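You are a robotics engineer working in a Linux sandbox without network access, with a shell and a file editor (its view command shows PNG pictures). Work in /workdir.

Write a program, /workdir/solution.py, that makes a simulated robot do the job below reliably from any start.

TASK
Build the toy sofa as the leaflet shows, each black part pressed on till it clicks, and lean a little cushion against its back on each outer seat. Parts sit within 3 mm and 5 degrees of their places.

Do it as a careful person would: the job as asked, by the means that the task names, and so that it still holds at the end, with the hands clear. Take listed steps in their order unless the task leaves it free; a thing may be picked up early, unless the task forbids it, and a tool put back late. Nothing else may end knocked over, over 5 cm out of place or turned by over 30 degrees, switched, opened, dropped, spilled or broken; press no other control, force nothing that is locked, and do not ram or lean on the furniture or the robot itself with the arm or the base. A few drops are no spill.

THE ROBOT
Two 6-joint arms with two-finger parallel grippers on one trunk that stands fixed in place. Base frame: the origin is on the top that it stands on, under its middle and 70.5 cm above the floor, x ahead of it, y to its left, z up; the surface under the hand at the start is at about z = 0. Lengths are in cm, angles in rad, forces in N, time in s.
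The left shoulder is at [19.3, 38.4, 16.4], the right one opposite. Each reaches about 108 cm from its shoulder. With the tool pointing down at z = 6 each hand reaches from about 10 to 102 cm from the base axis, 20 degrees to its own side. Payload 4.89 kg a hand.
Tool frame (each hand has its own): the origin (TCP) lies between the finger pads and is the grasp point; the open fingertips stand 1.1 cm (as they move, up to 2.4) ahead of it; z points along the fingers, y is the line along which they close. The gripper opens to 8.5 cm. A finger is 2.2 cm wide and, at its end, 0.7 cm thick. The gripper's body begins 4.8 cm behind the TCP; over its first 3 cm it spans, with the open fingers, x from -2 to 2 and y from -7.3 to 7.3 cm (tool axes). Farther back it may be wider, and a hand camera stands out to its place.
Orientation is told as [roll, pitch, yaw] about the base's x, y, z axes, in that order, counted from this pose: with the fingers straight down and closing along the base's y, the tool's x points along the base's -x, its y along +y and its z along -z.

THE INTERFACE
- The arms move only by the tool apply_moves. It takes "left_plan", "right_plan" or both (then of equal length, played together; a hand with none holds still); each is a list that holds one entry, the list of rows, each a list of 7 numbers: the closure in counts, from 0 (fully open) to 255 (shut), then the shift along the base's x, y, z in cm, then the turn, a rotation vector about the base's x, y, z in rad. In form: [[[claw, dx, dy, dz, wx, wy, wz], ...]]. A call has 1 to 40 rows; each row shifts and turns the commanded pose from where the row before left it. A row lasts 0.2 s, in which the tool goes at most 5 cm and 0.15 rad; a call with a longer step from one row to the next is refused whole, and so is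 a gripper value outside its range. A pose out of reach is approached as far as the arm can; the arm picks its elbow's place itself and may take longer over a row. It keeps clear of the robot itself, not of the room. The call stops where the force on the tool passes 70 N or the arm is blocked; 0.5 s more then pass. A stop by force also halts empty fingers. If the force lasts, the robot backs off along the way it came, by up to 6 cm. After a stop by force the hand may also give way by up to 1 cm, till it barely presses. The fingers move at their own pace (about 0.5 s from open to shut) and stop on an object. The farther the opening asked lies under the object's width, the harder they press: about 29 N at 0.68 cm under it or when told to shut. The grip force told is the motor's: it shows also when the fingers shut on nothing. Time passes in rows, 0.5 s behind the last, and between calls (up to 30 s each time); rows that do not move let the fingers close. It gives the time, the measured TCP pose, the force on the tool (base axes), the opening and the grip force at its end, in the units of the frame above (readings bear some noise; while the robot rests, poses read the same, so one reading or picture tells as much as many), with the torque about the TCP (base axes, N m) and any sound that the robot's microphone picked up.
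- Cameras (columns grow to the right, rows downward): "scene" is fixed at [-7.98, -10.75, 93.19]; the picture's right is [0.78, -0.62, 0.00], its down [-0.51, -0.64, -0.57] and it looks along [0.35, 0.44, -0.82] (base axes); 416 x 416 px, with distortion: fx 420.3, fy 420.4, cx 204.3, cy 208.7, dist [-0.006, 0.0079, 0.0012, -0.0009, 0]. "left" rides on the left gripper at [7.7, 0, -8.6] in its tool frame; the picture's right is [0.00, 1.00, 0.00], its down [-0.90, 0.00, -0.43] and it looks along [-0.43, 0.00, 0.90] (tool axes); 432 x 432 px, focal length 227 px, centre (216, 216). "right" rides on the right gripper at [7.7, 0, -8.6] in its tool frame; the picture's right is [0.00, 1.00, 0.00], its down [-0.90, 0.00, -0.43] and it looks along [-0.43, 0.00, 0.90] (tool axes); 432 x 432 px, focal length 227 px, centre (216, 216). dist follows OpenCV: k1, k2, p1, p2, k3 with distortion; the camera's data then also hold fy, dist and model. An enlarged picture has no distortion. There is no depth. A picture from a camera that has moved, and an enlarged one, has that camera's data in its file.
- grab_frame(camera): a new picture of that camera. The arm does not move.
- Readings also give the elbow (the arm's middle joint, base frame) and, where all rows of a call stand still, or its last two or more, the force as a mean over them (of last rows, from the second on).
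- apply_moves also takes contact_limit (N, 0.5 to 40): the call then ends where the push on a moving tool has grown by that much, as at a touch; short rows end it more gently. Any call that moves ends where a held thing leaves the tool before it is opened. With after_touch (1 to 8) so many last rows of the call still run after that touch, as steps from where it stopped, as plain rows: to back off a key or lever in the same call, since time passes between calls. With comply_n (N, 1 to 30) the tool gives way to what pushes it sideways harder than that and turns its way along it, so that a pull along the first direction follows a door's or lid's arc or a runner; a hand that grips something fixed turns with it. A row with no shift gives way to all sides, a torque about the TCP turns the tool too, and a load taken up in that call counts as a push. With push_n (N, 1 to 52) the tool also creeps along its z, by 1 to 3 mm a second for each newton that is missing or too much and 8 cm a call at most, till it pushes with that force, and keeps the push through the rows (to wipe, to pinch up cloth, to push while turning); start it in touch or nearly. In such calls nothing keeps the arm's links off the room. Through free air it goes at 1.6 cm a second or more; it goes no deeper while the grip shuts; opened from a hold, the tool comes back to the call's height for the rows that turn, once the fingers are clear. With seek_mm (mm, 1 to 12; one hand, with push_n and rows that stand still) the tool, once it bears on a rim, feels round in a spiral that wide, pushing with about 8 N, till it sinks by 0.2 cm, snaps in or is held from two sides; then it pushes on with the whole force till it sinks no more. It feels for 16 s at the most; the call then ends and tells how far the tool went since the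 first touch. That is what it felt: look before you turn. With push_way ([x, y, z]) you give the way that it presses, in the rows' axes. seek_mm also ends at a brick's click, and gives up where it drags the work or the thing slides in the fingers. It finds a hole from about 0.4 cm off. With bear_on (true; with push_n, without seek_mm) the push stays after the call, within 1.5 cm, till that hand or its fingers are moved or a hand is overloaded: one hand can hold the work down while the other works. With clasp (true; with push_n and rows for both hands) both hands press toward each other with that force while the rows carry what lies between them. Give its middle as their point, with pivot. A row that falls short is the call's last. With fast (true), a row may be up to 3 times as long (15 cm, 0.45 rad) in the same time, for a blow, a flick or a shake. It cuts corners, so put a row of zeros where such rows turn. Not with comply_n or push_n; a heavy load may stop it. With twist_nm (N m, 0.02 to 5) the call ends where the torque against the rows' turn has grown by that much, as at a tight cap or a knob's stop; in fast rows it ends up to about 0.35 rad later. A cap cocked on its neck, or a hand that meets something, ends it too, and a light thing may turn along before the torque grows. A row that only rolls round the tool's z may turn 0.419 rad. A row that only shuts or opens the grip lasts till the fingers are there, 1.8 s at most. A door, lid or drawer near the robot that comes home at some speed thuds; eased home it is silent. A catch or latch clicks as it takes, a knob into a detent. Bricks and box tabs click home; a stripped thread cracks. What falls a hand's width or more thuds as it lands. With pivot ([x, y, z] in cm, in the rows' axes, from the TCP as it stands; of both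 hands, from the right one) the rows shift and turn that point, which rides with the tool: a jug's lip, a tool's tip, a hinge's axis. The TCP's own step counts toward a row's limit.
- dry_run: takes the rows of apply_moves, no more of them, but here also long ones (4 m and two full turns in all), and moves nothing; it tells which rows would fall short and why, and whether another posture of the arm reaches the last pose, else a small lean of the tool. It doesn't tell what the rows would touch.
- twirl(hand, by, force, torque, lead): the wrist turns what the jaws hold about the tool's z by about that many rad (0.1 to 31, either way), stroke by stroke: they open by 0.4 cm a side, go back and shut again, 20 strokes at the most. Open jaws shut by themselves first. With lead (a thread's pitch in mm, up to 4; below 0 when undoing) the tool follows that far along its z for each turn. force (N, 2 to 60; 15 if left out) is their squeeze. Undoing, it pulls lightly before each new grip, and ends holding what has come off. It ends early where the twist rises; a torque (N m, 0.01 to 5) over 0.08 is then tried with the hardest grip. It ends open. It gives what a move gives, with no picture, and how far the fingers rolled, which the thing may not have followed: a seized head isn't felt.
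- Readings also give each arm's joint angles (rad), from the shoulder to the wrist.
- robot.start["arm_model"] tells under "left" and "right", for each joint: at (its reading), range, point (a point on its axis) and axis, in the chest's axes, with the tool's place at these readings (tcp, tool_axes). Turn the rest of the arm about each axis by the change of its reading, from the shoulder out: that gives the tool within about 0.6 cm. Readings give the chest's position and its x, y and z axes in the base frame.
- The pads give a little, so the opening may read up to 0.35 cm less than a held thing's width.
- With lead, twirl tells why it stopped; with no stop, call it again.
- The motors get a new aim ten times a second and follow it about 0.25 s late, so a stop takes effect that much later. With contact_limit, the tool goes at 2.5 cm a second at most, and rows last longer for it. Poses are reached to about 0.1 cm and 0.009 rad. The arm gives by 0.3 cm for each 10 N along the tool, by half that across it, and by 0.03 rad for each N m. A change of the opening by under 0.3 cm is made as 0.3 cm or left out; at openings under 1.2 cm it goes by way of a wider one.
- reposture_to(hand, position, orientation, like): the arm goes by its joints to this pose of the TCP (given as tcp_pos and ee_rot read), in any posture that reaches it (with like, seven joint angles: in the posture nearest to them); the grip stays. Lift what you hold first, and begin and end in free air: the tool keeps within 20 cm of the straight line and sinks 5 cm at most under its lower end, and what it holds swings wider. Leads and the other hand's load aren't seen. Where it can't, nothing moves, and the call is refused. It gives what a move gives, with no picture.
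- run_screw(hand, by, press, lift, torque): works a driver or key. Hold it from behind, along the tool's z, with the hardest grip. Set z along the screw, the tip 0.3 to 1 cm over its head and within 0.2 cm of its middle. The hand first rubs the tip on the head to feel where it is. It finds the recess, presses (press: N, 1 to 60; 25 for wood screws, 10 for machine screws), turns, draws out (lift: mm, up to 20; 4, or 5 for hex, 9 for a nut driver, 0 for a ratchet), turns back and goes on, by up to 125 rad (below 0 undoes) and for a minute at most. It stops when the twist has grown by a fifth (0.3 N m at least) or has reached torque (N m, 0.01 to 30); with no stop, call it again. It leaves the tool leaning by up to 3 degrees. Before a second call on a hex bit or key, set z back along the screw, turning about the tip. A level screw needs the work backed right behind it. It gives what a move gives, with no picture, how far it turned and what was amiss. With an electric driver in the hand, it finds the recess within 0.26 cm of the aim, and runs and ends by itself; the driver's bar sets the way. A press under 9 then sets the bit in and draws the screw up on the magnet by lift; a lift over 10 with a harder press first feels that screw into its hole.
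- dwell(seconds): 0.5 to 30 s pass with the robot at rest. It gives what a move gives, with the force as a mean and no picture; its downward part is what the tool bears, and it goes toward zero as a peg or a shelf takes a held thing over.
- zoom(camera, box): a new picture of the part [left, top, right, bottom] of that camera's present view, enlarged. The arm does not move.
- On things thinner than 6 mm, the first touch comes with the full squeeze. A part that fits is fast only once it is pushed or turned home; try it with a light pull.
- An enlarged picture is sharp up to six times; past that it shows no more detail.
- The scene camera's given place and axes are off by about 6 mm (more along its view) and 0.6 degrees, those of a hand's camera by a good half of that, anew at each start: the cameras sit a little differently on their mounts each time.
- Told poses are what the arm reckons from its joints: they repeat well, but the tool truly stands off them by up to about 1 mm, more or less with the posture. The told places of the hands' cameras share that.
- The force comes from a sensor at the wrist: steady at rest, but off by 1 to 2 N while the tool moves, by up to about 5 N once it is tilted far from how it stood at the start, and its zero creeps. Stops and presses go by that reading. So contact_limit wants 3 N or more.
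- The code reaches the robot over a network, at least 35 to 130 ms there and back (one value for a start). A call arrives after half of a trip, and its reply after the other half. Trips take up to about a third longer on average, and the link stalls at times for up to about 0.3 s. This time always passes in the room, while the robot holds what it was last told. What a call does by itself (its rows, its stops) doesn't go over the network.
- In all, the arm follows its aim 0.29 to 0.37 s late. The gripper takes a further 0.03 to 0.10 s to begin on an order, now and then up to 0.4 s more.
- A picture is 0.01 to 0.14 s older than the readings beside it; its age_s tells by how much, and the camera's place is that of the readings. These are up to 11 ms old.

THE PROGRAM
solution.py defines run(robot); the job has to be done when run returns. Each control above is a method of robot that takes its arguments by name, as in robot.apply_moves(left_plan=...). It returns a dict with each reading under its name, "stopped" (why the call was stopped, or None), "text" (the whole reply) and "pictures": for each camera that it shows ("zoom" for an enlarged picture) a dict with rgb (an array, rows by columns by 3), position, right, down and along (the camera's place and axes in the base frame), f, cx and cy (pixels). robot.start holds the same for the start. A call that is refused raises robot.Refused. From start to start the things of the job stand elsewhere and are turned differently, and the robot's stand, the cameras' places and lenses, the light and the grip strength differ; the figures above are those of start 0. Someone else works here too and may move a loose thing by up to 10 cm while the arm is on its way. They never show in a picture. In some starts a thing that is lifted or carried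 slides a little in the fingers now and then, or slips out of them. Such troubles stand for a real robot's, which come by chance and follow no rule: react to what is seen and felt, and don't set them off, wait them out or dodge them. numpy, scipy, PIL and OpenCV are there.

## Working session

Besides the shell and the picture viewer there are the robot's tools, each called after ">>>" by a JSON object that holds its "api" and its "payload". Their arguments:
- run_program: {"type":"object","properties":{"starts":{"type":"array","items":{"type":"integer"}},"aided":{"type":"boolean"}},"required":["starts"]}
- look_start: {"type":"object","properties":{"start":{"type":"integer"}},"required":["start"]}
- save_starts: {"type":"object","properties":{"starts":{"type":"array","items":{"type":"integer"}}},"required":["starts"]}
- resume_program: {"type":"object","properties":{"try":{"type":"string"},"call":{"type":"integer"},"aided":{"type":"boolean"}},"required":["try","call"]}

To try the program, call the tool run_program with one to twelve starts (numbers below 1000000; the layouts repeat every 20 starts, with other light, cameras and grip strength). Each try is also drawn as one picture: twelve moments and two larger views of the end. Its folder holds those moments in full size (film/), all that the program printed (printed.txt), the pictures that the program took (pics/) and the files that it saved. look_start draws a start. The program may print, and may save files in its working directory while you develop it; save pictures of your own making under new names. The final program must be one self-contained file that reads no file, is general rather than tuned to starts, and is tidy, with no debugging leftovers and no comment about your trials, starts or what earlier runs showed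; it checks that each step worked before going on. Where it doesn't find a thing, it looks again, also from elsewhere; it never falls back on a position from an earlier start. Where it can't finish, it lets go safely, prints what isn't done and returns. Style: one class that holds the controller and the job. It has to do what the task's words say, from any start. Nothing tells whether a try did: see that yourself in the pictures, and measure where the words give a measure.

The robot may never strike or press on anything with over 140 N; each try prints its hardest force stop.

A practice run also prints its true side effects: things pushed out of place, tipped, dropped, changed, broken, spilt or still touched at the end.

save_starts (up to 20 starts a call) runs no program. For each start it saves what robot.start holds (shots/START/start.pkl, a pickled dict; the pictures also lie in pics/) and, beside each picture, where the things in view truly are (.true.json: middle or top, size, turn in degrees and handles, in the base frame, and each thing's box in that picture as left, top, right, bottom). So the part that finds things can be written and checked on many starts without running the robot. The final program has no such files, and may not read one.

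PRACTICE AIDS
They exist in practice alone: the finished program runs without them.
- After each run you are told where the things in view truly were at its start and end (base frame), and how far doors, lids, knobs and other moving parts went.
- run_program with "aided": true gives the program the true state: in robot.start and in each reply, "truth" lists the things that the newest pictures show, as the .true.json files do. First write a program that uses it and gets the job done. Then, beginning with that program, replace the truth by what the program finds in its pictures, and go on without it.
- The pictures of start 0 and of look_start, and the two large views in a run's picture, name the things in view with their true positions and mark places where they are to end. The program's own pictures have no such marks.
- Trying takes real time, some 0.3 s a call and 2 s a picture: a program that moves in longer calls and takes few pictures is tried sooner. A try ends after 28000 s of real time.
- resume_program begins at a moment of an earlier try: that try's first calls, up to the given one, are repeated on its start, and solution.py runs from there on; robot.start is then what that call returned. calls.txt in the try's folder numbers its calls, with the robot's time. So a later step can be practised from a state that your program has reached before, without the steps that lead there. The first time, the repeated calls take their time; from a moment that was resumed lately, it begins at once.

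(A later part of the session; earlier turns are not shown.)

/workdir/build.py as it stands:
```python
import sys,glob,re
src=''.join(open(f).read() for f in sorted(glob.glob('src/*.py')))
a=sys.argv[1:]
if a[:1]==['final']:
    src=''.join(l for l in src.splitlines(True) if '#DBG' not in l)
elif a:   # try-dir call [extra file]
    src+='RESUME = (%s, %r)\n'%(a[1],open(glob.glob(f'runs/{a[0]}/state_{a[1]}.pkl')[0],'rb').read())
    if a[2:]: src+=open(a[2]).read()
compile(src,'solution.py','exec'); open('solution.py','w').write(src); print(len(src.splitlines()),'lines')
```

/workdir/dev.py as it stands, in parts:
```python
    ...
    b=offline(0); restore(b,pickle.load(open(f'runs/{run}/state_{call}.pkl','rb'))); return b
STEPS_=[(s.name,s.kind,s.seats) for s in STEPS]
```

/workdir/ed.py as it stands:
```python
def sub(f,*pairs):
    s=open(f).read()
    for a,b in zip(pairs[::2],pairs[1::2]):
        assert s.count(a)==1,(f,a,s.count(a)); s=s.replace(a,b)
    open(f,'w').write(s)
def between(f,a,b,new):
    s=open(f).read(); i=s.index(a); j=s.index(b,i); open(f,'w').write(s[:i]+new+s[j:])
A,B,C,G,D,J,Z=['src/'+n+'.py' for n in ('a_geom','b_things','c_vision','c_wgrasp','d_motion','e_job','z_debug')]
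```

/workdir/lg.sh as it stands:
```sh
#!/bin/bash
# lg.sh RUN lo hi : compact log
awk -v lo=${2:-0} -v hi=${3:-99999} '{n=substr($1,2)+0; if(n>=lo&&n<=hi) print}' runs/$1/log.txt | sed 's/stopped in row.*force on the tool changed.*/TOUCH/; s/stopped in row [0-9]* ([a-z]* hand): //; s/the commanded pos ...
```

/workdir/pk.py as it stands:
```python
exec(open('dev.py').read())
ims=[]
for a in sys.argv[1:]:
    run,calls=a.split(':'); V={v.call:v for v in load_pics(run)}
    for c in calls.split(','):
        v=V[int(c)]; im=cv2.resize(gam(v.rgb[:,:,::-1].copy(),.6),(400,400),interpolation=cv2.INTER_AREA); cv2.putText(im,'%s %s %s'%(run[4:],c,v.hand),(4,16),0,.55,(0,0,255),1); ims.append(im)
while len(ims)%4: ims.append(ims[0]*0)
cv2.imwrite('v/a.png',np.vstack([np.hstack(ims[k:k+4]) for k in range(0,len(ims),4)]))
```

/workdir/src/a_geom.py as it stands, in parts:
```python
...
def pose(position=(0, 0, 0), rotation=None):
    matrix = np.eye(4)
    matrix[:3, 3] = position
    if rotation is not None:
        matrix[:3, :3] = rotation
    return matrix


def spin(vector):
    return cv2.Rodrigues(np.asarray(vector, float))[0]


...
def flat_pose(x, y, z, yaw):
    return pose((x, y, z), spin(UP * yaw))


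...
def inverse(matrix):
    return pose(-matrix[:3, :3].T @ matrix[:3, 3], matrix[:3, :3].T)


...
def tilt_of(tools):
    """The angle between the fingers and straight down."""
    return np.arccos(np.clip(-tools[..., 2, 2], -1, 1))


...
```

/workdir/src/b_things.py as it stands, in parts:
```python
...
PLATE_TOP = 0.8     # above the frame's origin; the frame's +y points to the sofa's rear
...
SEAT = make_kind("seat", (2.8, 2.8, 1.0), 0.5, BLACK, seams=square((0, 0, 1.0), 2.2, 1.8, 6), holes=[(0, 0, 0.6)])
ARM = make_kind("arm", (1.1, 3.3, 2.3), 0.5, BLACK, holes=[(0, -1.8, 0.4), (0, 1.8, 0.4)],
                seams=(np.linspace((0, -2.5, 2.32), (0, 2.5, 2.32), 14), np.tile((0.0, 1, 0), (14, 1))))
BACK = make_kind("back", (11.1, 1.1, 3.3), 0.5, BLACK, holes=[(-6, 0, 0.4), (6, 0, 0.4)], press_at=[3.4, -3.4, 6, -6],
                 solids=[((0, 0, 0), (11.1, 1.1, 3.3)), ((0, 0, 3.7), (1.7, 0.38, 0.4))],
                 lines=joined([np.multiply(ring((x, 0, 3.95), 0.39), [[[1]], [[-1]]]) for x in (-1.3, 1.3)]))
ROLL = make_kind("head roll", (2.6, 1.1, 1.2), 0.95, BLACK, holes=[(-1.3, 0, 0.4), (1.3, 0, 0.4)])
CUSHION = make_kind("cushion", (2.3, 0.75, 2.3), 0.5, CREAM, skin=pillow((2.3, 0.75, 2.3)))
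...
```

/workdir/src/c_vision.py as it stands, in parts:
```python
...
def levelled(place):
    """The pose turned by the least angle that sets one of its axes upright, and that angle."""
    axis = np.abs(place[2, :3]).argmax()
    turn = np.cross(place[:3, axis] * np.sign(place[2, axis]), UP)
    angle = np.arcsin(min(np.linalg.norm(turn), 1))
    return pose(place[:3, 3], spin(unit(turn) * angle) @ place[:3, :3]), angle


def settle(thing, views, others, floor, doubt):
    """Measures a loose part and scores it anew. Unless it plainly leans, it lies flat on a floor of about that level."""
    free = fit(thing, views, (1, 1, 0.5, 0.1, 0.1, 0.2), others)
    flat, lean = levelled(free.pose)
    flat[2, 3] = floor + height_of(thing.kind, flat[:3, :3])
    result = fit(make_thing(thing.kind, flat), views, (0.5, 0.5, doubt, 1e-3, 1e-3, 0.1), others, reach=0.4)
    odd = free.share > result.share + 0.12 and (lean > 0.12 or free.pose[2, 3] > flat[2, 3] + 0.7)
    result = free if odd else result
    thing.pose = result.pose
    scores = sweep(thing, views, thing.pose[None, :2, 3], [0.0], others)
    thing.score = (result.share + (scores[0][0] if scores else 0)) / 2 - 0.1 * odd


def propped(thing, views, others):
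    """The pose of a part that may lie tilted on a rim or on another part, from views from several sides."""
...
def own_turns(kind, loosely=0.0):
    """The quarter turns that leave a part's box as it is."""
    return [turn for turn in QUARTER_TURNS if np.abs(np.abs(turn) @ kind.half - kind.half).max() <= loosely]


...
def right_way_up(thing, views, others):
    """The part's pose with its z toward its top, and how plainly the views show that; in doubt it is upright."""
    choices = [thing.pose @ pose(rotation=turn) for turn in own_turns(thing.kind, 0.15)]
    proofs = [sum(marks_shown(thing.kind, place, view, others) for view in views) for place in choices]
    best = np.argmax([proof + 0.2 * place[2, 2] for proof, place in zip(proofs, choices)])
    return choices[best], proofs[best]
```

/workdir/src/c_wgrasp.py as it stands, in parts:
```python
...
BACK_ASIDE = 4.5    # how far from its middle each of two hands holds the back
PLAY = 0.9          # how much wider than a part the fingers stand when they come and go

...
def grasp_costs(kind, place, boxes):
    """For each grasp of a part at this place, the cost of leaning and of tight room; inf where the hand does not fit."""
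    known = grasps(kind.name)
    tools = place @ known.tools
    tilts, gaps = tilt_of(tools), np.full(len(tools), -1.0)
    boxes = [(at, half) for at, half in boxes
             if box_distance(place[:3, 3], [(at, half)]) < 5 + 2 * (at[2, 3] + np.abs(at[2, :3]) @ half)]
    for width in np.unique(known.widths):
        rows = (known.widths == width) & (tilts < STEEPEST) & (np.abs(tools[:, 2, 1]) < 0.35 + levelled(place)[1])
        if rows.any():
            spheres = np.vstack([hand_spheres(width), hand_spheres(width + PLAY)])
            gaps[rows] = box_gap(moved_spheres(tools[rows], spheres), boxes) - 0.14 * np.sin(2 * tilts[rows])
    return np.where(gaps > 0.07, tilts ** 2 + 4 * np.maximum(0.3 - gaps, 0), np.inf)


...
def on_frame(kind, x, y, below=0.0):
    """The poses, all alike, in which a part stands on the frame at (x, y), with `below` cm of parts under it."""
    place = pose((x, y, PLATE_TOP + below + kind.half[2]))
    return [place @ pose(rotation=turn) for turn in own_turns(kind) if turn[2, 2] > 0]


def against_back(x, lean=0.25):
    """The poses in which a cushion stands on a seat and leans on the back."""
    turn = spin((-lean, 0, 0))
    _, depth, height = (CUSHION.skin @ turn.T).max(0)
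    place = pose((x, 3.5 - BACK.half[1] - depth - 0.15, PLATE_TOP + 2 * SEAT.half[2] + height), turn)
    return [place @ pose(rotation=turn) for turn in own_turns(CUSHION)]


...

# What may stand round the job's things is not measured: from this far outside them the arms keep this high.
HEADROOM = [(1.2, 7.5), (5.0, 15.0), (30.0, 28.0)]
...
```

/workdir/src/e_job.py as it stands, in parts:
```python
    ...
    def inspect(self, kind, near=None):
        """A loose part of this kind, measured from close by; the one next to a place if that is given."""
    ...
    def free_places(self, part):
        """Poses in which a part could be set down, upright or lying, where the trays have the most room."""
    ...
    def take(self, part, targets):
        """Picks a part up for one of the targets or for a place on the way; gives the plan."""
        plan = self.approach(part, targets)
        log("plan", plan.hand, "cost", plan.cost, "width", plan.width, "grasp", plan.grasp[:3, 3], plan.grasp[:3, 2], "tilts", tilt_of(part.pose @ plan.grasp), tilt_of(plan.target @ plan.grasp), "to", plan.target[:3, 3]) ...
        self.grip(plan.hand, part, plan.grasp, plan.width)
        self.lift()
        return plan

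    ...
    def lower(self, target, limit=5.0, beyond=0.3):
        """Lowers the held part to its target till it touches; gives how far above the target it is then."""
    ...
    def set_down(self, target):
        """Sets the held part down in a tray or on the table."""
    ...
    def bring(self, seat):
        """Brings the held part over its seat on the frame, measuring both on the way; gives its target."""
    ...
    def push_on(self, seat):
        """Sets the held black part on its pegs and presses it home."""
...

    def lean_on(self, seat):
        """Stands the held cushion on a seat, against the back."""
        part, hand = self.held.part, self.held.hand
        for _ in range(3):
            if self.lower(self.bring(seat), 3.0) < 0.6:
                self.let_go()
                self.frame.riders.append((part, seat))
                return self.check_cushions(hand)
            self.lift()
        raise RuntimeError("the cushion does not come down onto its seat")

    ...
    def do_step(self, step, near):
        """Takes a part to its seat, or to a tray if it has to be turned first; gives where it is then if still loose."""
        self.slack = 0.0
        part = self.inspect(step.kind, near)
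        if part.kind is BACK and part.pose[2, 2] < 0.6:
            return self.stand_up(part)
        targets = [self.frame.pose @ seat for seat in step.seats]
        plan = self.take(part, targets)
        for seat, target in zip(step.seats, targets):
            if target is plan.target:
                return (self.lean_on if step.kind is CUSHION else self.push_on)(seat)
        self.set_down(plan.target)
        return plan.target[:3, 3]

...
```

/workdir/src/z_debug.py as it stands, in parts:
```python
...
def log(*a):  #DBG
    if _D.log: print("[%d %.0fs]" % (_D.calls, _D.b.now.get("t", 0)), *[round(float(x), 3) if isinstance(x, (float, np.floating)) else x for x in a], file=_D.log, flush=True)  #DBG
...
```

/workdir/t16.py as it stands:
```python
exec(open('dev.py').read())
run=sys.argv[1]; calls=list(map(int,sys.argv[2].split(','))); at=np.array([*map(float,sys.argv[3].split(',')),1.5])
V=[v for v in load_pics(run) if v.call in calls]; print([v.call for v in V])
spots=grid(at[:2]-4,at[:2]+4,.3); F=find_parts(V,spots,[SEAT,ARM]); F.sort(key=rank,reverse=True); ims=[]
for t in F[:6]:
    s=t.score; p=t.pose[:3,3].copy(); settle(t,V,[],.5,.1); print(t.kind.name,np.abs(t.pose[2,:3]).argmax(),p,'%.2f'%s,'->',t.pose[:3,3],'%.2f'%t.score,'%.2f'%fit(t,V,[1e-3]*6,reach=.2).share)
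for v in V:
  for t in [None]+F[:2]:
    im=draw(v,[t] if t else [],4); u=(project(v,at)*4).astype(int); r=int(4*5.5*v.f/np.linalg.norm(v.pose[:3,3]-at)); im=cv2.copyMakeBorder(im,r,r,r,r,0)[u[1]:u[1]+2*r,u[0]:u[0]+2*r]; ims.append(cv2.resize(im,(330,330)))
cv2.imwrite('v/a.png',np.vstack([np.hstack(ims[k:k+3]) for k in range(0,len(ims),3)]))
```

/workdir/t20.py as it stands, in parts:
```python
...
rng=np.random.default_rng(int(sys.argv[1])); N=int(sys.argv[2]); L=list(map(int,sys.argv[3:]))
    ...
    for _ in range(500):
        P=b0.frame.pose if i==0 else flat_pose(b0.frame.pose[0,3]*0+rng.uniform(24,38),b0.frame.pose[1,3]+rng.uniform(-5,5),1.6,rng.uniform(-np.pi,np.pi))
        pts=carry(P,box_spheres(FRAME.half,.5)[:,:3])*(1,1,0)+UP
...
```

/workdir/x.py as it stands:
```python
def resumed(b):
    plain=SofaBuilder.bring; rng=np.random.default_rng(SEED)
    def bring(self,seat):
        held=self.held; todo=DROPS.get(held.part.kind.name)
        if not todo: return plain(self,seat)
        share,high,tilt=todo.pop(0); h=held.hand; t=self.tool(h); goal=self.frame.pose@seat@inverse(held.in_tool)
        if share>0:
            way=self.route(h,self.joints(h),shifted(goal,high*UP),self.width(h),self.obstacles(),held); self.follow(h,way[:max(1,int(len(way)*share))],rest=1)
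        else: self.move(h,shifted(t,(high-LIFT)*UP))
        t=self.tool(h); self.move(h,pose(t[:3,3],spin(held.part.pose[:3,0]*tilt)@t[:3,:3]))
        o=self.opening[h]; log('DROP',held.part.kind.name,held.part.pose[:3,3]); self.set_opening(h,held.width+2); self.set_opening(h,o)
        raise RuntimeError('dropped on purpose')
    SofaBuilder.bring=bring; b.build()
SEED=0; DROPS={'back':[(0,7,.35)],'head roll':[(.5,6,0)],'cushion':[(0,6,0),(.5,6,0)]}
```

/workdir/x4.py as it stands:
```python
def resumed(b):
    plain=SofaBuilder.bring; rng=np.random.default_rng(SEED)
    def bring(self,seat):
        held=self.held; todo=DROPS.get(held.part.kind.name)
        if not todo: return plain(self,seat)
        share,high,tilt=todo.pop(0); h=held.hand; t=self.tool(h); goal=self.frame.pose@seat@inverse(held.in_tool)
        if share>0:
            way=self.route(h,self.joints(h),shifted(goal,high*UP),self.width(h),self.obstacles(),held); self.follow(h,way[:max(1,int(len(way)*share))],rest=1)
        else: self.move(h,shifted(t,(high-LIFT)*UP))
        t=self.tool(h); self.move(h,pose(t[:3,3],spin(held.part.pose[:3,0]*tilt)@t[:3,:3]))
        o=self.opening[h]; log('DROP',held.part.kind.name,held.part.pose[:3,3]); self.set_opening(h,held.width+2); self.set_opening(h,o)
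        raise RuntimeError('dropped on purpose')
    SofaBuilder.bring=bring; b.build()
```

```bash
cd /workdir && python3 - <<'E'
exec(open('/workdir/ed.py').read())
between(G,'def against_back(','# What may stand round','''def against_back(x, roll=0.0):
    """The poses in which a cushion stands on a seat and leans on the back; rolled, it stands on one corner."""
    turn, seat_top = spin((-CUSHION_LEAN, 0, 0)), PLATE_TOP + 2 * SEAT.half[2]
    _, depth, height = (CUSHION.skin @ turn.T).max(0)
    place = pose((x, 3.5 - BACK.half[1] - depth - 0.15, seat_top + height), turn)
    corner = pose((x + np.sign(roll) * CUSHION.half[0], 0, seat_top))
    place = corner @ pose(rotation=spin((0, roll, 0))) @ inverse(corner) @ place
    return [place @ pose(rotation=turn) for turn in own_turns(CUSHION)]


# The leaflet's steps: what goes where on the frame. Where no arm gets there, a cushion may be put down askew.
STEPS = [Record(name=name, kind=kind, seats=on_frame(kind, *at), askew=[]) for name, kind, *at in (
    ("left seat", SEAT, 5.8, -0.6), ("right seat", SEAT, -5.8, -0.6), ("middle seat", SEAT, 0, -0.6),
    ("left arm", ARM, 9.95, -1.1), ("right arm", ARM, -9.95, -1.1), ("back", BACK, 0, 3.5),
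    ("head roll", ROLL, 0, 3.5, 2 * BACK.half[2]))]
STEPS += [Record(name=name, kind=CUSHION, seats=against_back(x), askew=against_back(x, 0.13) + against_back(x, -0.13))
          for name, x in (("left cushion", 5.8), ("right cushion", -5.8))]

''')
sub(G,'''PLAY = 0.9 ''','''CUSHION_LEAN = 0.25
PLAY = 0.9 ''','''tilts ** 2 + 4 * np.maximum(0.3 - gaps, 0), np.inf)''','''tilts ** 2 + 12 * slopes + 4 * np.maximum(0.3 - gaps, 0), np.inf)''',
'''    tilts, gaps = tilt_of(tools), np.full(len(tools), -1.0)
''','''    tilts, slopes, gaps = tilt_of(tools), np.abs(tools[:, 2, 1]), np.full(len(tools), -1.0)
''','''(np.abs(tools[:, 2, 1]) < 0.35 + levelled(place)[1])''','''(slopes < 0.35 + levelled(place)[1])''')
between(J,'''        targets = [self.frame.pose @ seat for seat in step.seats]
''','''        self.set_down(plan.target)
''','''        ways = step.seats + step.askew
        targets = [self.frame.pose @ way for way in ways]
        plan = self.take(part, targets)
        for seat, way, target in zip(itertools.cycle(step.seats), ways, targets):
            if target is plan.target:
                return self.lean_on(seat, way) if step.kind is CUSHION else self.push_on(seat)
''')
sub(J,'''    def lean_on(self, seat):
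        """Stands the held cushion on a seat, against the back."""''','''    def lean_on(self, seat, way):
        """Stands the held cushion against the back, in the given way, from which it settles into its seat."""''','self.lower(self.bring(seat), 3.0)','self.lower(self.bring(way), 3.0)')
sub('dev.py','STEPS_=[(s.name,s.kind,s.seats) for s in STEPS]','STEPS_=[(s.name,s.kind,s.seats+s.askew) for s in STEPS]')
sub('t20.py','rng.uniform(24,38)','rng.uniform(23,27)',"b0.frame.pose[1,3]+rng.uniform(-5,5)","b0.frame.pose[1,3]+rng.uniform(-3,4)")
E
export OMP_NUM_THREADS=1 OPENBLAS_NUM_THREADS=1; (timeout 560 python3 t20.py 1 30 17 14 > v/o1.txt &  timeout 560 python3 t20.py 2 30 7 0 > v/o2.txt; wait); cat v/o1.txt v/o2.txt
```

```text
layout 17 [24.8 39.9] -73 [array([30. , 17.8]), array([23.4, 70.5])]
   4 [23.11 42.17] 14 RRRR-LRRL
   8 [24.12 40.3 ] 173 RRRrRRR-R
   10 [24.11 38.02] 169 RRRLRRRrR
   13 [23.16 40.6 ] -15 RRRR-RRR-
   25 [23.1  41.61] 151 RRRLRRRrR
layout 14 [34.2 42.4] 0 [array([36.1, 23.9]), array([27.5, 75.7])]
   1 [23.02 41.24] -28 RRRRlRRRR
   2 [23.42 43.83] -43 RRRRLRRRr
   4 [24.68 44.05] -16 RRRRlLRRR
   13 [24.24 42.17] 159 RRRLRRRrR
   16 [24.53 42.93] -174 RRRLRRRrR
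   19 [24.45 44.73] -170 LRRLRRRrR
   20 [24.79 42.  ] -8 RRRRLLRRr
   25 [23.3  46.14] 14 RLRRlLRRr
layout 7 [32.1 42.7] 2 [array([29.2, 20. ]), array([23.7, 72.3])]
   9 [24.27 46.17] -10 RRRRLLRRr
   23 [23.4  42.85] -4 RRRRlLRR-
   29 [23.05 41.78] -176 RRRlRRR-R
layout 0 [30.6 30.7] -156 [array([28. , 62.5]), array([35. , 12.8])]
```

```bash
cd /workdir && python3 build.py 021_start17 279
```

```text
1791 lines
```

>>> {"api": "resume_program", "payload": {"try": "021_start17", "call": 279}}

```text
start 17: the program ran to its end; ended at 547 s after 32 calls; force stops 0; side effects: none; picture: runs/022_start17/film.png
truly, at the start (base frame, cm): toy sofa frame middle [24.8, 39.9, 1.8], turned -73.0 degrees; toy cushion middle [42.5, 21.5, 2.8], turned -90.0 degrees; toy cushion middle [42.5, 14.1, 2.8], turned -90.0 degrees; toy sofa seat middle [18.4, 16.4, 1.5], turned -86.0 degrees; toy sofa seat middle [27.1, 19.2, 1.5], turned -89.0 degrees; toy sofa seat middle [35.8, 16.4, 1.5], turned -92.0 degrees; toy sofa arm middle [11.9, 79.4, 2.3], turned -165.0 degrees; toy sofa arm middle [21.3, 76.8, 1.6], turned -124.0 degrees; toy sofa back middle [28.3, 70.7, 4.2], turned -87.0 degrees; toy head roll middle [23.0, 69.2, 1.7], turned -13.0 degrees; grey plush raccoon middle [67.0, 67.6, 9.0]; green and orange spiky ball middle [52.9, 71.9, 5.9], turned 11.0 degrees; yellow stacking ring middle [45.0, 2.5, 6.1], turned -90.0 degrees; teal fish ball middle [42.8, 73.4, 5.2], turned -90.0 degrees; orange stacking ring middle [45.0, 2.5, 4.3], turned -90.0 degrees; toy sofa leaflet middle [62.1, 33.6, 13.3], turned -88.0 degrees
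truly, at the end (base frame, cm): toy sofa frame middle [24.9, 39.9, 1.8], turned -73.0 degrees; toy cushion middle [28.0, 34.9, 6.7], turned -73.0 degrees; toy cushion middle [24.6, 45.8, 6.7], turned -72.0 degrees; toy sofa seat middle [24.3, 39.8, 3.4], turned -163.0 degrees; toy sofa seat middle [26.0, 34.2, 3.4], turned -163.0 degrees; toy sofa seat middle [22.6, 45.3, 3.4], turned -163.0 degrees; toy sofa arm middle [20.9, 49.1, 4.7], turned 107.0 degrees; toy sofa arm middle [26.7, 30.1, 4.7], turned -73.0 degrees; toy sofa back middle [28.2, 41.0, 6.1], turned 107.0 degrees; toy head roll middle [28.2, 41.0, 10.2], turned -73.0 degrees
truly, parts that move: shape sorter lid turns from 0 (shut) to 115 (open) degrees: -0 at the start, -0 to -0 on the way, -0 at the end; left birch drawer slides from 0 (shut) to 304 (open) mm: 0 at the start, 0 to 0 on the way, 0 at the end; top grey drawer slides from 0 (shut) to 296 (open) mm: 0 at the start, 0 to 0 on the way, 0 at the end
The sofa is built.
```

```bash
cd /workdir && ./lg.sh $(ls runs | tail -1) 0 9999 200
```

```text
[279 486s] ===== right cushion
[282 490s] stock [42.48 14.01] cu2(42.6,14.2,2.8)0.97
[282 490s] inspected cushion [42.62 14.19 2.8 ] top [0. 0. 1.] x [-0. -1. 0.] proof 0.0 score 0.966
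[284 503s] plan right cost 7.081 width 4.6 grasp [ 0. -1.38 1.89] [ 0. 0.5 -0.87] tilts 0.524 0.302 to [24.66 45.58 6.91]
[285 503s] hover 44.0 1.0 [ 0.01 -0.07 0. ] 0.066
[288 509s] gripped 4.61 23.9 [-0.1, 1.0, 0.7] [-0. -0.01 0.02]
[292 515s] check frame 261.4 0.84 [-0.03 -0.01 -0.01] 0.078 [0.03 0.04 0. ]
[293 515s] in hand 16.0 0.7 0.7 [0.04 0.01 0.07] 0.021 4.61
[296 517s] in hand 31.0 0.87 0.87 [0.01 0.02 0.05] 0.073 4.61
[297 517s] check frame 94.2 0.63 [ 0.07 -0.04 -0. ] 0.329 [0.04 0.06 0. ]
[299 522s] lowered [0.04 0.1 0. ] [-0.3, 0.7, 0.8] TOUCH
[304 528s] check frame 280.4 0.83 [ 0. 0.02 -0.01] 0.424 [0.03 0.04 0. ]
[307 535s] cushion 44.0 0.955 [5.63 1.36 5.04] lean 18.316 0.185 4.051
[307 535s] cushion 44.0 0.955 [-5.71 1.36 5.04] lean 19.228 0.111 5.228
[307 535s] RESULT built
[310 547s] end; cpu 7.22 pics 8
```

```bash
cd /workdir && ./lg.sh 021_start14 72 104 260; grep -n "" runs/021_start14/calls.txt | sed -n 84,88p | cut -c1-300; python3 pk.py 021_start14:77,82,88
```

```text
[72 150s] > it sank and bears again, or is held from two sides; snap 
[72 150s] seek [-0.01 -0.07 -0.04] [' [-0.06, -0.09, -0.89]']
[74 153s] ===== right seat
[77 156s] stock [41.87 22.28] se2(33.3,25.2,1.5)0.90 se2(41.9,22.3,1.5)0.88 ba2(33.3,74.5,3.8)0.74 ar0(18.9,53.7,1.6)0.86 he2(27.2,72.8,1.7)0.87 cu2(48.8,27.3,2.8)0.85 cu2(48.6,19.9,2.8)0.79 ar2(16.4,78.3,2.8)0.76
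[77 156s] inspected seat [41.9 22.33 1.49] top [-0. 0. 1.] x [-1. 0.05 -0. ] proof 0.772 score 0.875
[81 167s] plan right cost 2.995 width 5.6 grasp [0.5 0. 1.26] [ 0. 0. -1.] tilts 0.0 0.0 to [28.4 41.7 3.4]
[82 167s] hover 75.4 0.971 [-0.15 0.07 -0.02] 0.032
[84 171s] MISHAP the fingers touched something before they were round the seat 
[85 174s] ===== right seat
[88 176s] stock [33.27 25.19] se2(33.2,25.4,1.5)1.00 se2(41.9,22.3,1.5)0.88 ba2(33.3,74.5,3.8)0.74 ar0(18.9,53.7,1.6)0.86 he2(27.2,72.8,1.7)0.87 cu2(48.8,27.3,2.8)0.85 cu2(48.6,19.9,2.8)0.79 ar2(16.4,78.3,2.8)0.76
[94 189s] propped 1.0 1.0 [33.16 25.35 1.44] 0.202
[94 189s] inspected seat [33.17 25.35 1.45] top [-0. -0. 1.] x [-1. 0. -0.] proof 2.179 score 1.0
[96 192s] plan right cost 3.049 width 5.6 grasp [-0.5 0. 1.26] [ 0. 0. -1.] tilts 0.0 0.0 to [28.4 41.7 3.4]
[97 192s] hover 91.0 0.989 [-0.04 0.01 -0.01] 0.379
[100 198s] gripped 5.59 32.6 [0.5, 0.3, 0.9] [ 0.02 -0.04 0.04]
[104 204s] check frame 289.0 0.93 [-0.14 0.1 -0.01] 0.139 [0.02 0.02 0. ]
84:84 171.1 s apply_moves
85:85 173.5 s apply_moves
86:86 173.7 s dry_run
87:87 175.6 s apply_moves
88:88 175.7 s zoom
```

View /workdir/v/a.png

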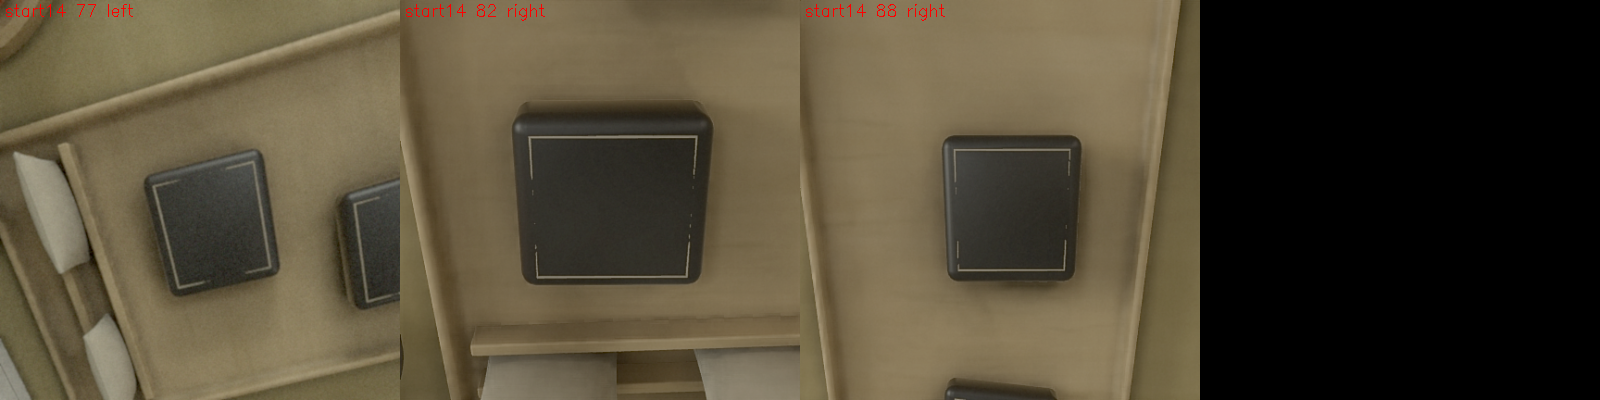

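```bash
cd /workdir && ./lg.sh 021_start14 105 130 200 | grep "stock\|inspected\|====="; echo; ./lg.sh 021_start18 108 140 230; ./lg.sh 020_start13 108 135 230;  ./lg.sh 021_start19 188 215 230
```

```text
[114 217s] ===== middle seat
[117 220s] stock [41.9 22.33] se2(43.8,24.6,1.5)0.96 ba2(33.3,74.5,3.8)0.74 ar0(18.9,53.7,1.6)0.86 he2(27.2,72.8,1.7)0.87 cu2(48.8,27.3,2.8)0.85 cu2(48.6,19.9,2.8)0.79 ar2(16.4,78.3,2.8)0.76
[122 231s] stock [43.81 24.65] cu2(48.7,27.3,2.8)0.92 cu2(48.5,19.9,2.8)0.91 ba2(33.3,74.5,3.8)0.74 ar0(18.9,53.7,1.6)0.86 se2(43.9,24.6,1.5)0.86 he2(27.2,72.8,1.7)0.87 ar2(16.4,78.3,2.8)0.76
[122 231s] inspected seat [43.89 24.62 1.49] top [ 0. -0. 1.] x [-0.12 -0.99 -0. ] proof 0.729 score 0.856

[108 206s] in hand 41.4 0.73 0.84 [0.01 0. 0.12] 0.124 5.61
[111 209s] in hand 48.4 0.79 0.84 [-0.02 -0. 0.12] 0.108 5.61
[112 209s] check frame 164.8 0.92 [ 0.04 0.02 -0.01] 0.02 [0.03 0.02 0. ]
[114 212s] lowered [0.06 0.01 1.06] [-0.6, 0.4, 0.4] TOUCH
[115 219s] > it sank and bears again, or is held from two sides; snap 
[115 219s] seek [-0.13 0.06 0.03] [' [-0.19, 0.07, -1.03]']
[117 222s] ===== middle seat
[117 222s] search for ['seat'] [35. 5.63 2. ]
[120 226s] stock [35. 5.63] ba2(34.8,30.6,3.8)0.83 he2(28.0,32.8,1.7)0.95 ar0(22.7,29.4,1.6)0.89 ar0(10.3,19.6,1.6)0.86 cu2(47.9,-13.1,2.8)0.87 cu2(46.7,-20.4,2.8)0.78 ar1(26.4,-15.6,3.8)0.81
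[120 226s] search for ['seat'] [ 35. -12.92 2. ]
[123 230s] stock [ 35. -12.92] ba2(34.8,30.6,3.8)0.83 cu2(47.9,-13.0,2.8)0.94 he2(28.0,32.8,1.7)0.95 ar0(22.7,29.4,1.6)0.89 cu2(46.7,-20.3,2.8)0.90 ar0(10.3,19.6,1.6)0.86 se2(23.4,-16.7,1.5)0.62
[126 235s] stock [ 23.45 -16.74] ba2(34.8,30.6,3.8)0.83 cu2(47.9,-13.0,2.8)0.94 he2(28.0,32.8,1.7)0.95 ar0(22.7,29.4,1.6)0.89 cu2(46.7,-20.3,2.8)0.90 ar0(10.3,19.6,1.6)0.86 se2(23.6,-16.1,1.5)0.70
[132 248s] propped 0.83 0.87 [ 23.53 -16.13 1.53] 2.742
[132 248s] inspected seat [ 23.53 -16.14 1.5 ] top [0. 0. 1.] x [-0.13 -0.99 0. ] proof 2.387 score 0.705
[136 258s] plan left cost 2.222 width 5.6 grasp [-0. 0. 1.26] [ 0. 0. -1.] tilts 0.0 0.0 to [36.45 6.23 3.4 ]
[137 258s] hover 71.8 0.95 [-0.06 -0.24 -0.01] 0.403
[140 264s] gripped 5.61 25.6 [-0.6, 0.9, 1.0] [ 0.02 -0. -0.01]
[108 213s] hover 89.0 0.876 [ 0.19 0.01 -0.02] 0.212
[111 219s] gripped 5.6 29.1 [-0.4, 0.0, 0.7] [-0.07 -0.02 0.04]
[114 224s] > the held thing left the tool; e measured one thud 
[114 224s] MISHAP the left hand was stopped on its way: the held thing left the tool; e measured one 
[114 224s] ===== middle seat
[114 224s] search for ['seat'] [35. -9.48 2. ]
[117 228s] stock [35. -9.48] ba2(34.7,32.5,3.8)0.86 cu2(46.9,-8.5,2.8)0.99 cu2(48.1,-15.9,2.8)0.95 ar0(29.5,39.3,1.6)0.93 se2(30.8,-11.6,1.5)0.93 he2(28.0,31.8,1.7)0.93 ar0(23.9,25.4,1.6)0.81
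[120 233s] stock [ 30.76 -11.64] ba2(34.7,32.5,3.8)0.86 cu2(46.9,-8.5,2.8)0.99 cu2(48.1,-15.9,2.8)0.95 ar0(29.5,39.3,1.6)0.93 he2(28.0,31.8,1.7)0.93 se2(30.8,-11.7,1.5)0.90 ar0(23.9,25.4,1.6)0.81
[126 243s] propped 0.92 0.91 [ 30.74 -11.7 1.3 ] 3.607
[126 243s] inspected seat [ 30.77 -11.65 1.48] top [-0. -0. 1.] x [-0.41 -0.91 -0. ] proof 2.058 score 0.896
[128 246s] plan left cost 1.915 width 5.6 grasp [-0. 0. 1.26] [ 0. 0. -1.] tilts 0.0 0.0 to [34.87 4.93 3.4 ]
[129 246s] hover 75.0 0.947 [-0.06 -0. -0.02] 0.629
[132 252s] gripped 5.6 28.8 [0.2, 0.3, 1.4] [ 0.02 -0.02 0.04]
[188 349s] plan left cost 6.531 width 4.6 grasp [ 1.34 -0. 0. ] [-1. 0. 0.] tilts 0.0 0.0 to [ 21.32 -22.34 1.6 ]
[189 349s] hover 71.0 0.958 [ 0.09 0.01 -0.03] 0.305
[192 355s] gripped 4.6 28.4 [0.5, 0.1, 0.2] [ 0.01 -0.02 0.02]
[195 359s] > the held thing left the tool; e measured one None 
[195 359s] MISHAP the left hand was stopped on its way: the held thing left the tool; e measured one 
[196 361s] ===== right arm
[196 361s] search for ['arm'] [14.71 7.6 2. ]
[199 364s] stock [14.71 7.6 ] ba2(30.4,27.3,3.8)0.93 ar0(13.2,12.1,1.1)0.97 cu2(41.9,-18.5,2.8)0.99 he2(23.3,23.8,1.7)0.97 cu2(41.9,-25.9,2.8)0.96
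[204 374s] stock [13.16 12.09] ba2(30.4,27.3,3.8)0.93 cu2(41.9,-18.5,2.8)0.99 he2(23.3,23.8,1.7)0.97 cu2(41.9,-25.9,2.8)0.96 ar0(13.1,12.1,1.1)0.87
[210 387s] propped 0.97 0.97 [13.15 12.08 1. ] 0.541
[210 387s] inspected arm [13.16 12.08 1.02] top [ 0.76 -0.65 0. ] x [ 0. -0. -1.] proof 1.656 score 0.872
[214 398s] plan left cost 6.402 width 4.6 grasp [-1.54 0. 0. ] [ 1. -0. 0.] tilts 0.0 0.0 to [ 21.32 -22.34 1.6 ]
[215 398s] hover 71.0 1.0 [-0.03 -0.05 -0.02] 0.174
```

```bash
cd /workdir && python3 t16.py 021_start18 120,123,126 23.5,-16.2; for c in 120 123 126; do python3 t16.py 021_start18 $c 23.5,-16.2 | head -4; done;  python3 t16.py 021_start18 120,123,126 23.5,-16.2 >/dev/null; grep -n "stock" runs/021_start18/log.txt | head -4 | cut -c1-330
```

```text
[120, 123, 126]
seat 2 [ 23.4  -16.     1.25] 0.55 -> [ 23.53 -16.12   1.5 ] 0.69 0.76
arm 0 [ 23.1  -16.3    1.35] 0.47 -> [ 23.04 -16.58   1.58] 0.61 0.73
arm 2 [ 22.8  -16.6    2.55] 0.29 -> [ 22.64 -16.27   2.8 ] 0.37 0.55
arm 1 [ 23.1  -16.     3.55] 0.31 -> [ 22.89 -16.05   3.8 ] 0.33 0.55
arm 2 [ 25.2  -14.8    2.55] 0.20 -> [ 25.02 -15.07   2.81] 0.31 0.50
seat 0 [ 22.8  -16.3    3.05] 0.30 -> [ 22.61 -16.65   3.31] 0.35 0.56
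[120]
[123]
seat 2 [ 23.4  -16.6    1.25] 0.54 -> [ 23.49 -16.42   1.5 ] 0.56 0.67
arm 0 [ 23.1  -16.3    1.35] 0.50 -> [ 23.06 -16.53   1.6 ] 0.64 0.79
arm 1 [ 24.9  -14.5    3.55] 0.46 -> [ 25.1  -14.62   3.8 ] 0.69 0.82
[126]
seat 2 [ 23.4  -16.     1.25] 0.56 -> [ 23.56 -16.12   1.48] 0.71 0.76
arm 0 [ 23.1  -16.6    1.35] 0.49 -> [ 23.4  -16.63   1.57] 0.48 0.65
arm 1 [ 24.   -15.4    3.55] 0.51 -> [ 23.75 -15.25   3.79] 0.63 0.79
14:[45 82s] stock [ 31.   -16.49] se2(40.4,-17.1,1.5)0.89 se2(32.3,-13.0,1.5)0.86 cu2(47.9,-13.1,2.8)0.87 cu2(46.7,-20.4,2.8)0.78 se2(23.5,-16.2,1.5)0.63
15:[51 100s] stock [22.   34.51] ba2(34.8,30.6,3.8)0.83 he2(28.0,32.8,1.7)0.95 se2(40.4,-17.1,1.5)0.89 ar0(22.7,29.4,1.6)0.89 ar0(10.3,19.6,1.6)0.86 se2(32.3,-13.0,1.5)0.86 cu2(47.9,-13.1,2.8)0.87 cu2(46.7,-20.4,2.8)0.78 se2(23.5,-16.2,1.5)0.63
19:[56 131s] stock [ 40.44 -17.11] ba2(34.8,30.6,3.8)0.83 he2(28.0,32.8,1.7)0.95 se2(40.5,-17.0,1.5)0.91 ar0(22.7,29.4,1.6)0.89 ar0(10.3,19.6,1.6)0.86 se2(32.3,-13.0,1.5)0.86 cu2(47.9,-13.1,2.8)0.87 cu2(46.7,-20.4,2.8)0.78 se2(23.5,-16.2,1.5)0.63
25:[65 144s] stock [ 40.5  -16.95] ba2(34.8,30.6,3.8)0.83 se2(41.0,-13.3,1.5)0.94 he2(28.0,32.8,1.7)0.95 ar0(22.7,29.4,1.6)0.89 ar0(10.3,19.6,1.6)0.86 se2(32.3,-13.0,1.5)0.86 cu2(47.9,-13.1,2.8)0.87 cu2(46.7,-20.4,2.8)0.78 se2(23.5,-16.2,1.5)0.63Traceback (most recent call last):
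  File "/workdir/t16.py", line 9, in <module>
    im=draw(v,[t] if t else [],4); u=(project(v,at)*4).astype(int); r=int(4*5.5*v.f/np.linalg.norm(v.pose[:3,3]-at)); im=cv2.copyMakeBorder(im,r,r,r,r,0)[u[1]:u[1]+2*r,u[0]:u[0]+2*r]; ims.append(cv2.resize(im,(330,330)))
                                                                                                                                                                                                   ~~~~~~~~~~^^^^^^^^^^^^^^
cv2.error: OpenCV(4.12.0) /io/opencv/modules/imgproc/src/resize.cpp:4208: error: (-215:Assertion failed) !ssize.empty() in function 'resize'

Traceback (most recent call last):
  File "/workdir/t16.py", line 9, in <module>
    im=draw(v,[t] if t else [],4); u=(project(v,at)*4).astype(int); r=int(4*5.5*v.f/np.linalg.norm(v.pose[:3,3]-at)); im=cv2.copyMakeBorder(im,r,r,r,r,0)[u[1]:u[1]+2*r,u[0]:u[0]+2*r]; ims.append(cv2.resize(im,(330,330)))
                                                                                                                                                                                                   ~~~~~~~~~~^^^^^^^^^^^^^^
cv2.error: OpenCV(4.12.0) /io/opencv/modules/imgproc/src/resize.cpp:4208: error: (-215:Assertion failed) !ssize.empty() in function 'resize'

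Traceback (most recent call last):
  File "/workdir/t16.py", line 9, in <module>
    im=draw(v,[t] if t else [],4); u=(project(v,at)*4).astype(int); r=int(4*5.5*v.f/np.linalg.norm(v.pose[:3,3]-at)); im=cv2.copyMakeBorder(im,r,r,r,r,0)[u[1]:u[1]+2*r,u[0]:u[0]+2*r]; ims.append(cv2.resize(im,(330,330)))
                                                                                                                                                                                                   ~~~~~~~~~~^^^^^^^^^^^^^^
cv2.error: OpenCV(4.12.0) /io/opencv/modules/imgproc/src/resize.cpp:4208: error: (-215:Assertion failed) !ssize.empty() in function 'resize'
```

View /workdir/v/a.png

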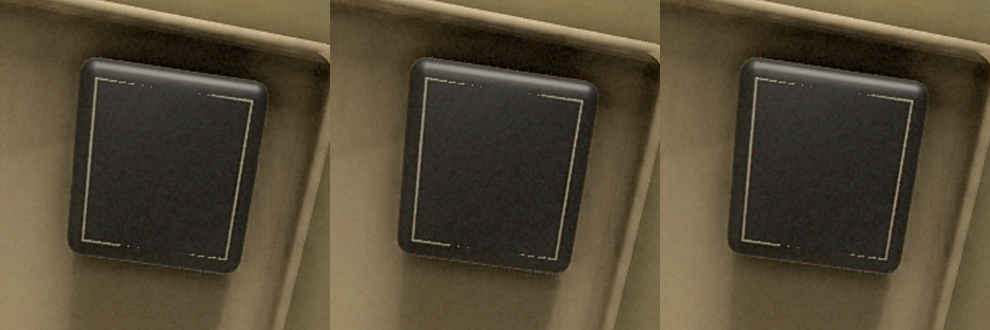

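```bash
cd /workdir && python3 - <<'E'
exec(open('/workdir/ed.py').read())
sub(C,'''    thing.score = (result.share + (scores[0][0] if scores else 0)) / 2 - 0.1 * odd
''','''    thing.score = (result.share + (scores[0][0] if scores else 0)) / 2 - 0.1 * odd
    if thing.kind is SEAT:
        thing.score += 0.5 * (1 - thing.score) * np.clip(right_way_up(thing, views, others)[1] - 0.2, 0, 1)
''')
E
for c in 123 126; do python3 t16.py 021_start18 $c 23.5,-16.2 | head -4; done; cat t1.py
```

```text
[123]
seat 2 [ 23.4  -16.6    1.25] 0.54 -> [ 23.49 -16.42   1.5 ] 0.68 0.67
arm 0 [ 23.1  -16.3    1.35] 0.50 -> [ 23.06 -16.53   1.6 ] 0.64 0.79
arm 1 [ 24.9  -14.5    3.55] 0.46 -> [ 25.1  -14.62   3.8 ] 0.69 0.82
[126]
seat 2 [ 23.4  -16.     1.25] 0.56 -> [ 23.56 -16.12   1.48] 0.80 0.76
arm 0 [ 23.1  -16.6    1.35] 0.49 -> [ 23.4  -16.63   1.57] 0.48 0.65
arm 1 [ 24.   -15.4    3.55] 0.51 -> [ 23.75 -15.25   3.79] 0.63 0.79
exec(open('dev.py').read())
M=pickle.load(open('data/mounts.pkl','rb'))
for n in map(int,sys.argv[1:]):
    V,T=load(n,M[n]); S=[v for v in V if v.tag=='survey']; t0=time.time()
    F=find_parts(S,grid((-8,-38),(54,92),.3),[(SEAT,[2]),(ARM,[0,2]),(BACK,[2]),(ROLL,[2]),(CUSHION,[2])]); keep=[]
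    for f in F:
        if f.score>.3 and not any(overlap(f,k) for k in keep): keep.append(f)
    out=[];miss=[]
    for t in T:
        if t.kind.finish is WOOD: continue
        m=[k for k in keep if k.kind is t.kind and apart(k.pose,t.pose)[0]<1.5]
        if m: out.append('%s%.0f'%(t.kind.name[:2],m[0].score*100)); setattr(m[0],'ok',1)
        else: miss.append((t.kind.name,t.pose[:2,3].tolist()))
    print(n,'%.0fs'%(time.time()-t0),*sorted(out),'MISS' if miss else '',miss or '','FP',*['%s(%.0f,%.0f)%.0f'%(k.kind.name[:2],*k.pose[:2,3],k.score*100) for k in keep if not hasattr(k,'ok')][:4])
```

```bash
cd /workdir && for f in runs/0{12,13,14,15,20,21}*/log.txt; do grep -H -B3 "MISHAP.*\(left the tool\|slipped\)" $f | grep "gripped\|MISHAP\|in hand\|check" | cut -c6-150; done; grep -h "in hand" runs/0{14,15,20,21}*/log.txt | awk '{gsub(/[\[\]]/," "); d=sqrt($8*$8+$9*$9+$10*$10); if(d>0.25) print}' | head -30
```

```text
014_start2/log.txt-[65 158s] gripped 5.59 28.9 [0.0, -0.7, 1.5] [ 0.07  0.04 -0.06]
014_start2/log.txt:[68 162s] MISHAP the right hand was stopped on its way: stopped in row 4 (right hand): the held thing left the tool; the comma
014_start2/log.txt-[303 575s] gripped 4.59 29.4 [0.1, 0.7, 1.2] [-0.01 -0.02 -0.07]
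014_start2/log.txt:[306 580s] MISHAP the right hand was stopped on its way: stopped in row 9 (right hand): the held thing left the tool; the comm
015_start10/log.txt-[114 220s] gripped 5.6 23.4 [0.3, 0.9, 2.2] [0.04 0.02 0.1 ]
015_start10/log.txt:[115 221s] MISHAP the left hand was stopped: stopped in row 6 (left hand): the held thing left the tool; the commanded pose i
015_start7/log.txt-[180 357s] gripped 6.6 26.6 [2.6, 1.0, 1.6] [ 0.   -0.06  0.03]
015_start7/log.txt:[181 359s] MISHAP the right hand was stopped: stopped in row 6 (right hand): the held thing left the tool; the commanded pose 
020_start13/log.txt-[111 219s] gripped 5.6 29.1 [-0.4, 0.0, 0.7] [-0.07 -0.02  0.04]
020_start13/log.txt:[114 224s] MISHAP the left hand was stopped on its way: stopped in row 10 (left hand): the held thing left the tool; the comm
021_start19/log.txt-[192 355s] gripped 4.6 28.4 [0.5, 0.1, 0.2] [ 0.01 -0.02  0.02]
021_start19/log.txt:[195 359s] MISHAP the left hand was stopped on its way: stopped in row 4 (left hand): the held thing left the tool; the comma
 190 350s  in hand 50.0  0.9, 1.0   -0.12 -0.02  0.26    0.06  9.91 -0.06   0.11 0.24 0.09  6.6
 244 447s  in hand 50.0  0.94, 1.0   -0.12 -0.01  0.3    -0.05  7.03  0.11   0.1  0.19 0.06  6.6
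 303 524s  in hand 50.0  0.88, 1.0   -0.1   0.02  0.3     0.1   7.24 -0.07   0.1  0.19 0.06  6.6
 418 705s  in hand 32.0  0.87, 1.0   -0.21  0.05  0.38   -0.04  2.57 -0.24   0.21 0.29 0.04  4.61
 69 160s  in hand 22.4  0.91, 0.96   -0.13 -0.02  0.28   -0.11 -1.6   0.14   0.22 0.32 0.08  5.61
 148 277s  in hand 9.8  0.41, 0.49   -0.31 -0.04  0.13   -0.01  3.53  0.12   0.18 0.24 0.07  5.59
 157 303s  in hand 25.4  0.59, 0.95   -0.19 -0.04 -0.57   -0.16 -5.61  0.31   0.2  0.3  0.09  5.59
 169 332s  in hand 22.4  0.79, 0.99   -0.15  0.   -0.27    0.01 -2.18 -0.04   0.21 0.28 0.09  5.59
 161 294s  in hand 17.8 0.45 0.85  -0.13  0.1   0.2   0.271 4.58
 185 337s  in hand 65.0 0.68 0.92   0.29 -0.05 -0.25  0.187 6.61
 188 340s  in hand 42.0 0.79 0.79   0.22 -0.03 -0.27  0.149 6.61
 208 378s  in hand 43.4 0.92 1.0  -0.28 -0.03  0.04  0.424 6.61
 211 380s  in hand 43.4 0.86 0.96  -0.27 -0.02  0.05  0.418 6.61
 155 294s  in hand 50.0 0.84 1.0  -0.18  0.11  0.32  0.174 6.6
 159 305s  in hand 46.0 1.0 1.0  -0.16  0.04  0.43  0.269 6.6
 67 152s  in hand 50.6 0.45 0.79  -0.18  0.02  0.46  1.198 5.6
 70 154s  in hand 55.6 0.87 0.95  -0.18  0.02  0.53  1.528 5.6
 117 225s  in hand 47.6 0.34 0.9  0.09 0.   0.57  0.287 5.6
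 120 228s  in hand 44.6 0.94 0.96  0.09 0.02 0.59  0.203 5.6
 115 231s  in hand 31.4 0.51 0.8  -0.06 -0.04  0.39  0.327 5.59
 118 234s  in hand 34.2 0.81 0.82  -0.08 -0.08  0.42  0.259 5.59
 162 324s  in hand 24.2 0.42 0.97  0.12 0.02 0.47  0.432 6.6
 223 451s  in hand 50.0 0.68 0.88   0.25  0.04 -0.21  0.455 6.6
 224 386s  in hand 46.0 1.0 1.0  0.15 0.01 0.31  0.259 6.61
 249 429s  in hand 42.0 0.38 0.82   0.01 -0.03  0.66  0.241 2.2
 252 432s  in hand 35.4 0.83 0.85  -0.   -0.04  0.67  0.253 2.2
 70 156s  in hand 48.4 0.84 1.0  -0.06  0.08  0.24  1.021 5.6
 188 344s  in hand 48.0 0.12 0.82   0.44 -0.09  0.46  0.219 6.6
 260 468s  in hand 46.0 0.24 0.88   0.04 -0.01  0.78  0.229 2.2
 263 471s  in hand 31.2 0.61 0.94   0.12 -0.01  1.26  0.367 2.2
```

```bash
cd /workdir && ls runs/021_start16/*.pkl | head -20 | tr '\n' ' '; cat x4.py | head -3; cat > x5.py <<'E'
def flip(b):
    near=None
    for leg in range(4):
        part=b.inspect(SEAT,near)
        if part.pose[2,2]<-.7: return
        keep=part.pose; part.pose=flat_pose(*keep[:3,3],0)
        targets=[place@pose(rotation=spin((np.pi,0,0))) for place in b.free_places(part)][::3]; part.pose=keep
        fp=b.free_places
        def both(p):
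            k=p.pose; p.pose=k@pose(rotation=spin((np.pi,0,0))) if k[2,2]>.7 else k; r=fp(p); p.pose=k; return r
        b.free_places=both; plan=b.take(part,targets); del b.free_places; b.set_down(plan.target); near=plan.target[:3,3]; log('FLIP leg',leg)
_res=resumed
def resumed(b):
    if FLIP: flip(b)
    _res(b)
E
(cat x4.py x5.py; echo "SEED=0; FLIP=True; DROPS={'seat':[(1,6,.3),(1,9,.6)],'arm':[(1,6,.2)],'back':[(1,5,.15)],'head roll':[(1,5,.2)],'cushion':[(1,6,.3)]}") > x.py; python3 build.py 021_start16 $(ls runs/021_start16/state_*.pkl | sed 's/.*state_//; s/.pkl//' | sort -n | head -1) x.py; ls runs/021_start16/state_*.pkl | sed 's/.*state_//; s/.pkl//' | sort -n | head -1
```

```text
runs/021_start16/pics.pkl runs/021_start16/state_102.pkl runs/021_start16/state_134.pkl runs/021_start16/state_164.pkl runs/021_start16/state_186.pkl runs/021_start16/state_215.pkl runs/021_start16/state_238.pkl runs/021_start16/state_267.pkl runs/021_start16/state_297.pkl runs/021_start16/state_54.pkl runs/021_start16/state_79.pkl def resumed(b):
    plain=SofaBuilder.bring; rng=np.random.default_rng(SEED)
    def bring(self,seat):
1822 lines
54
```

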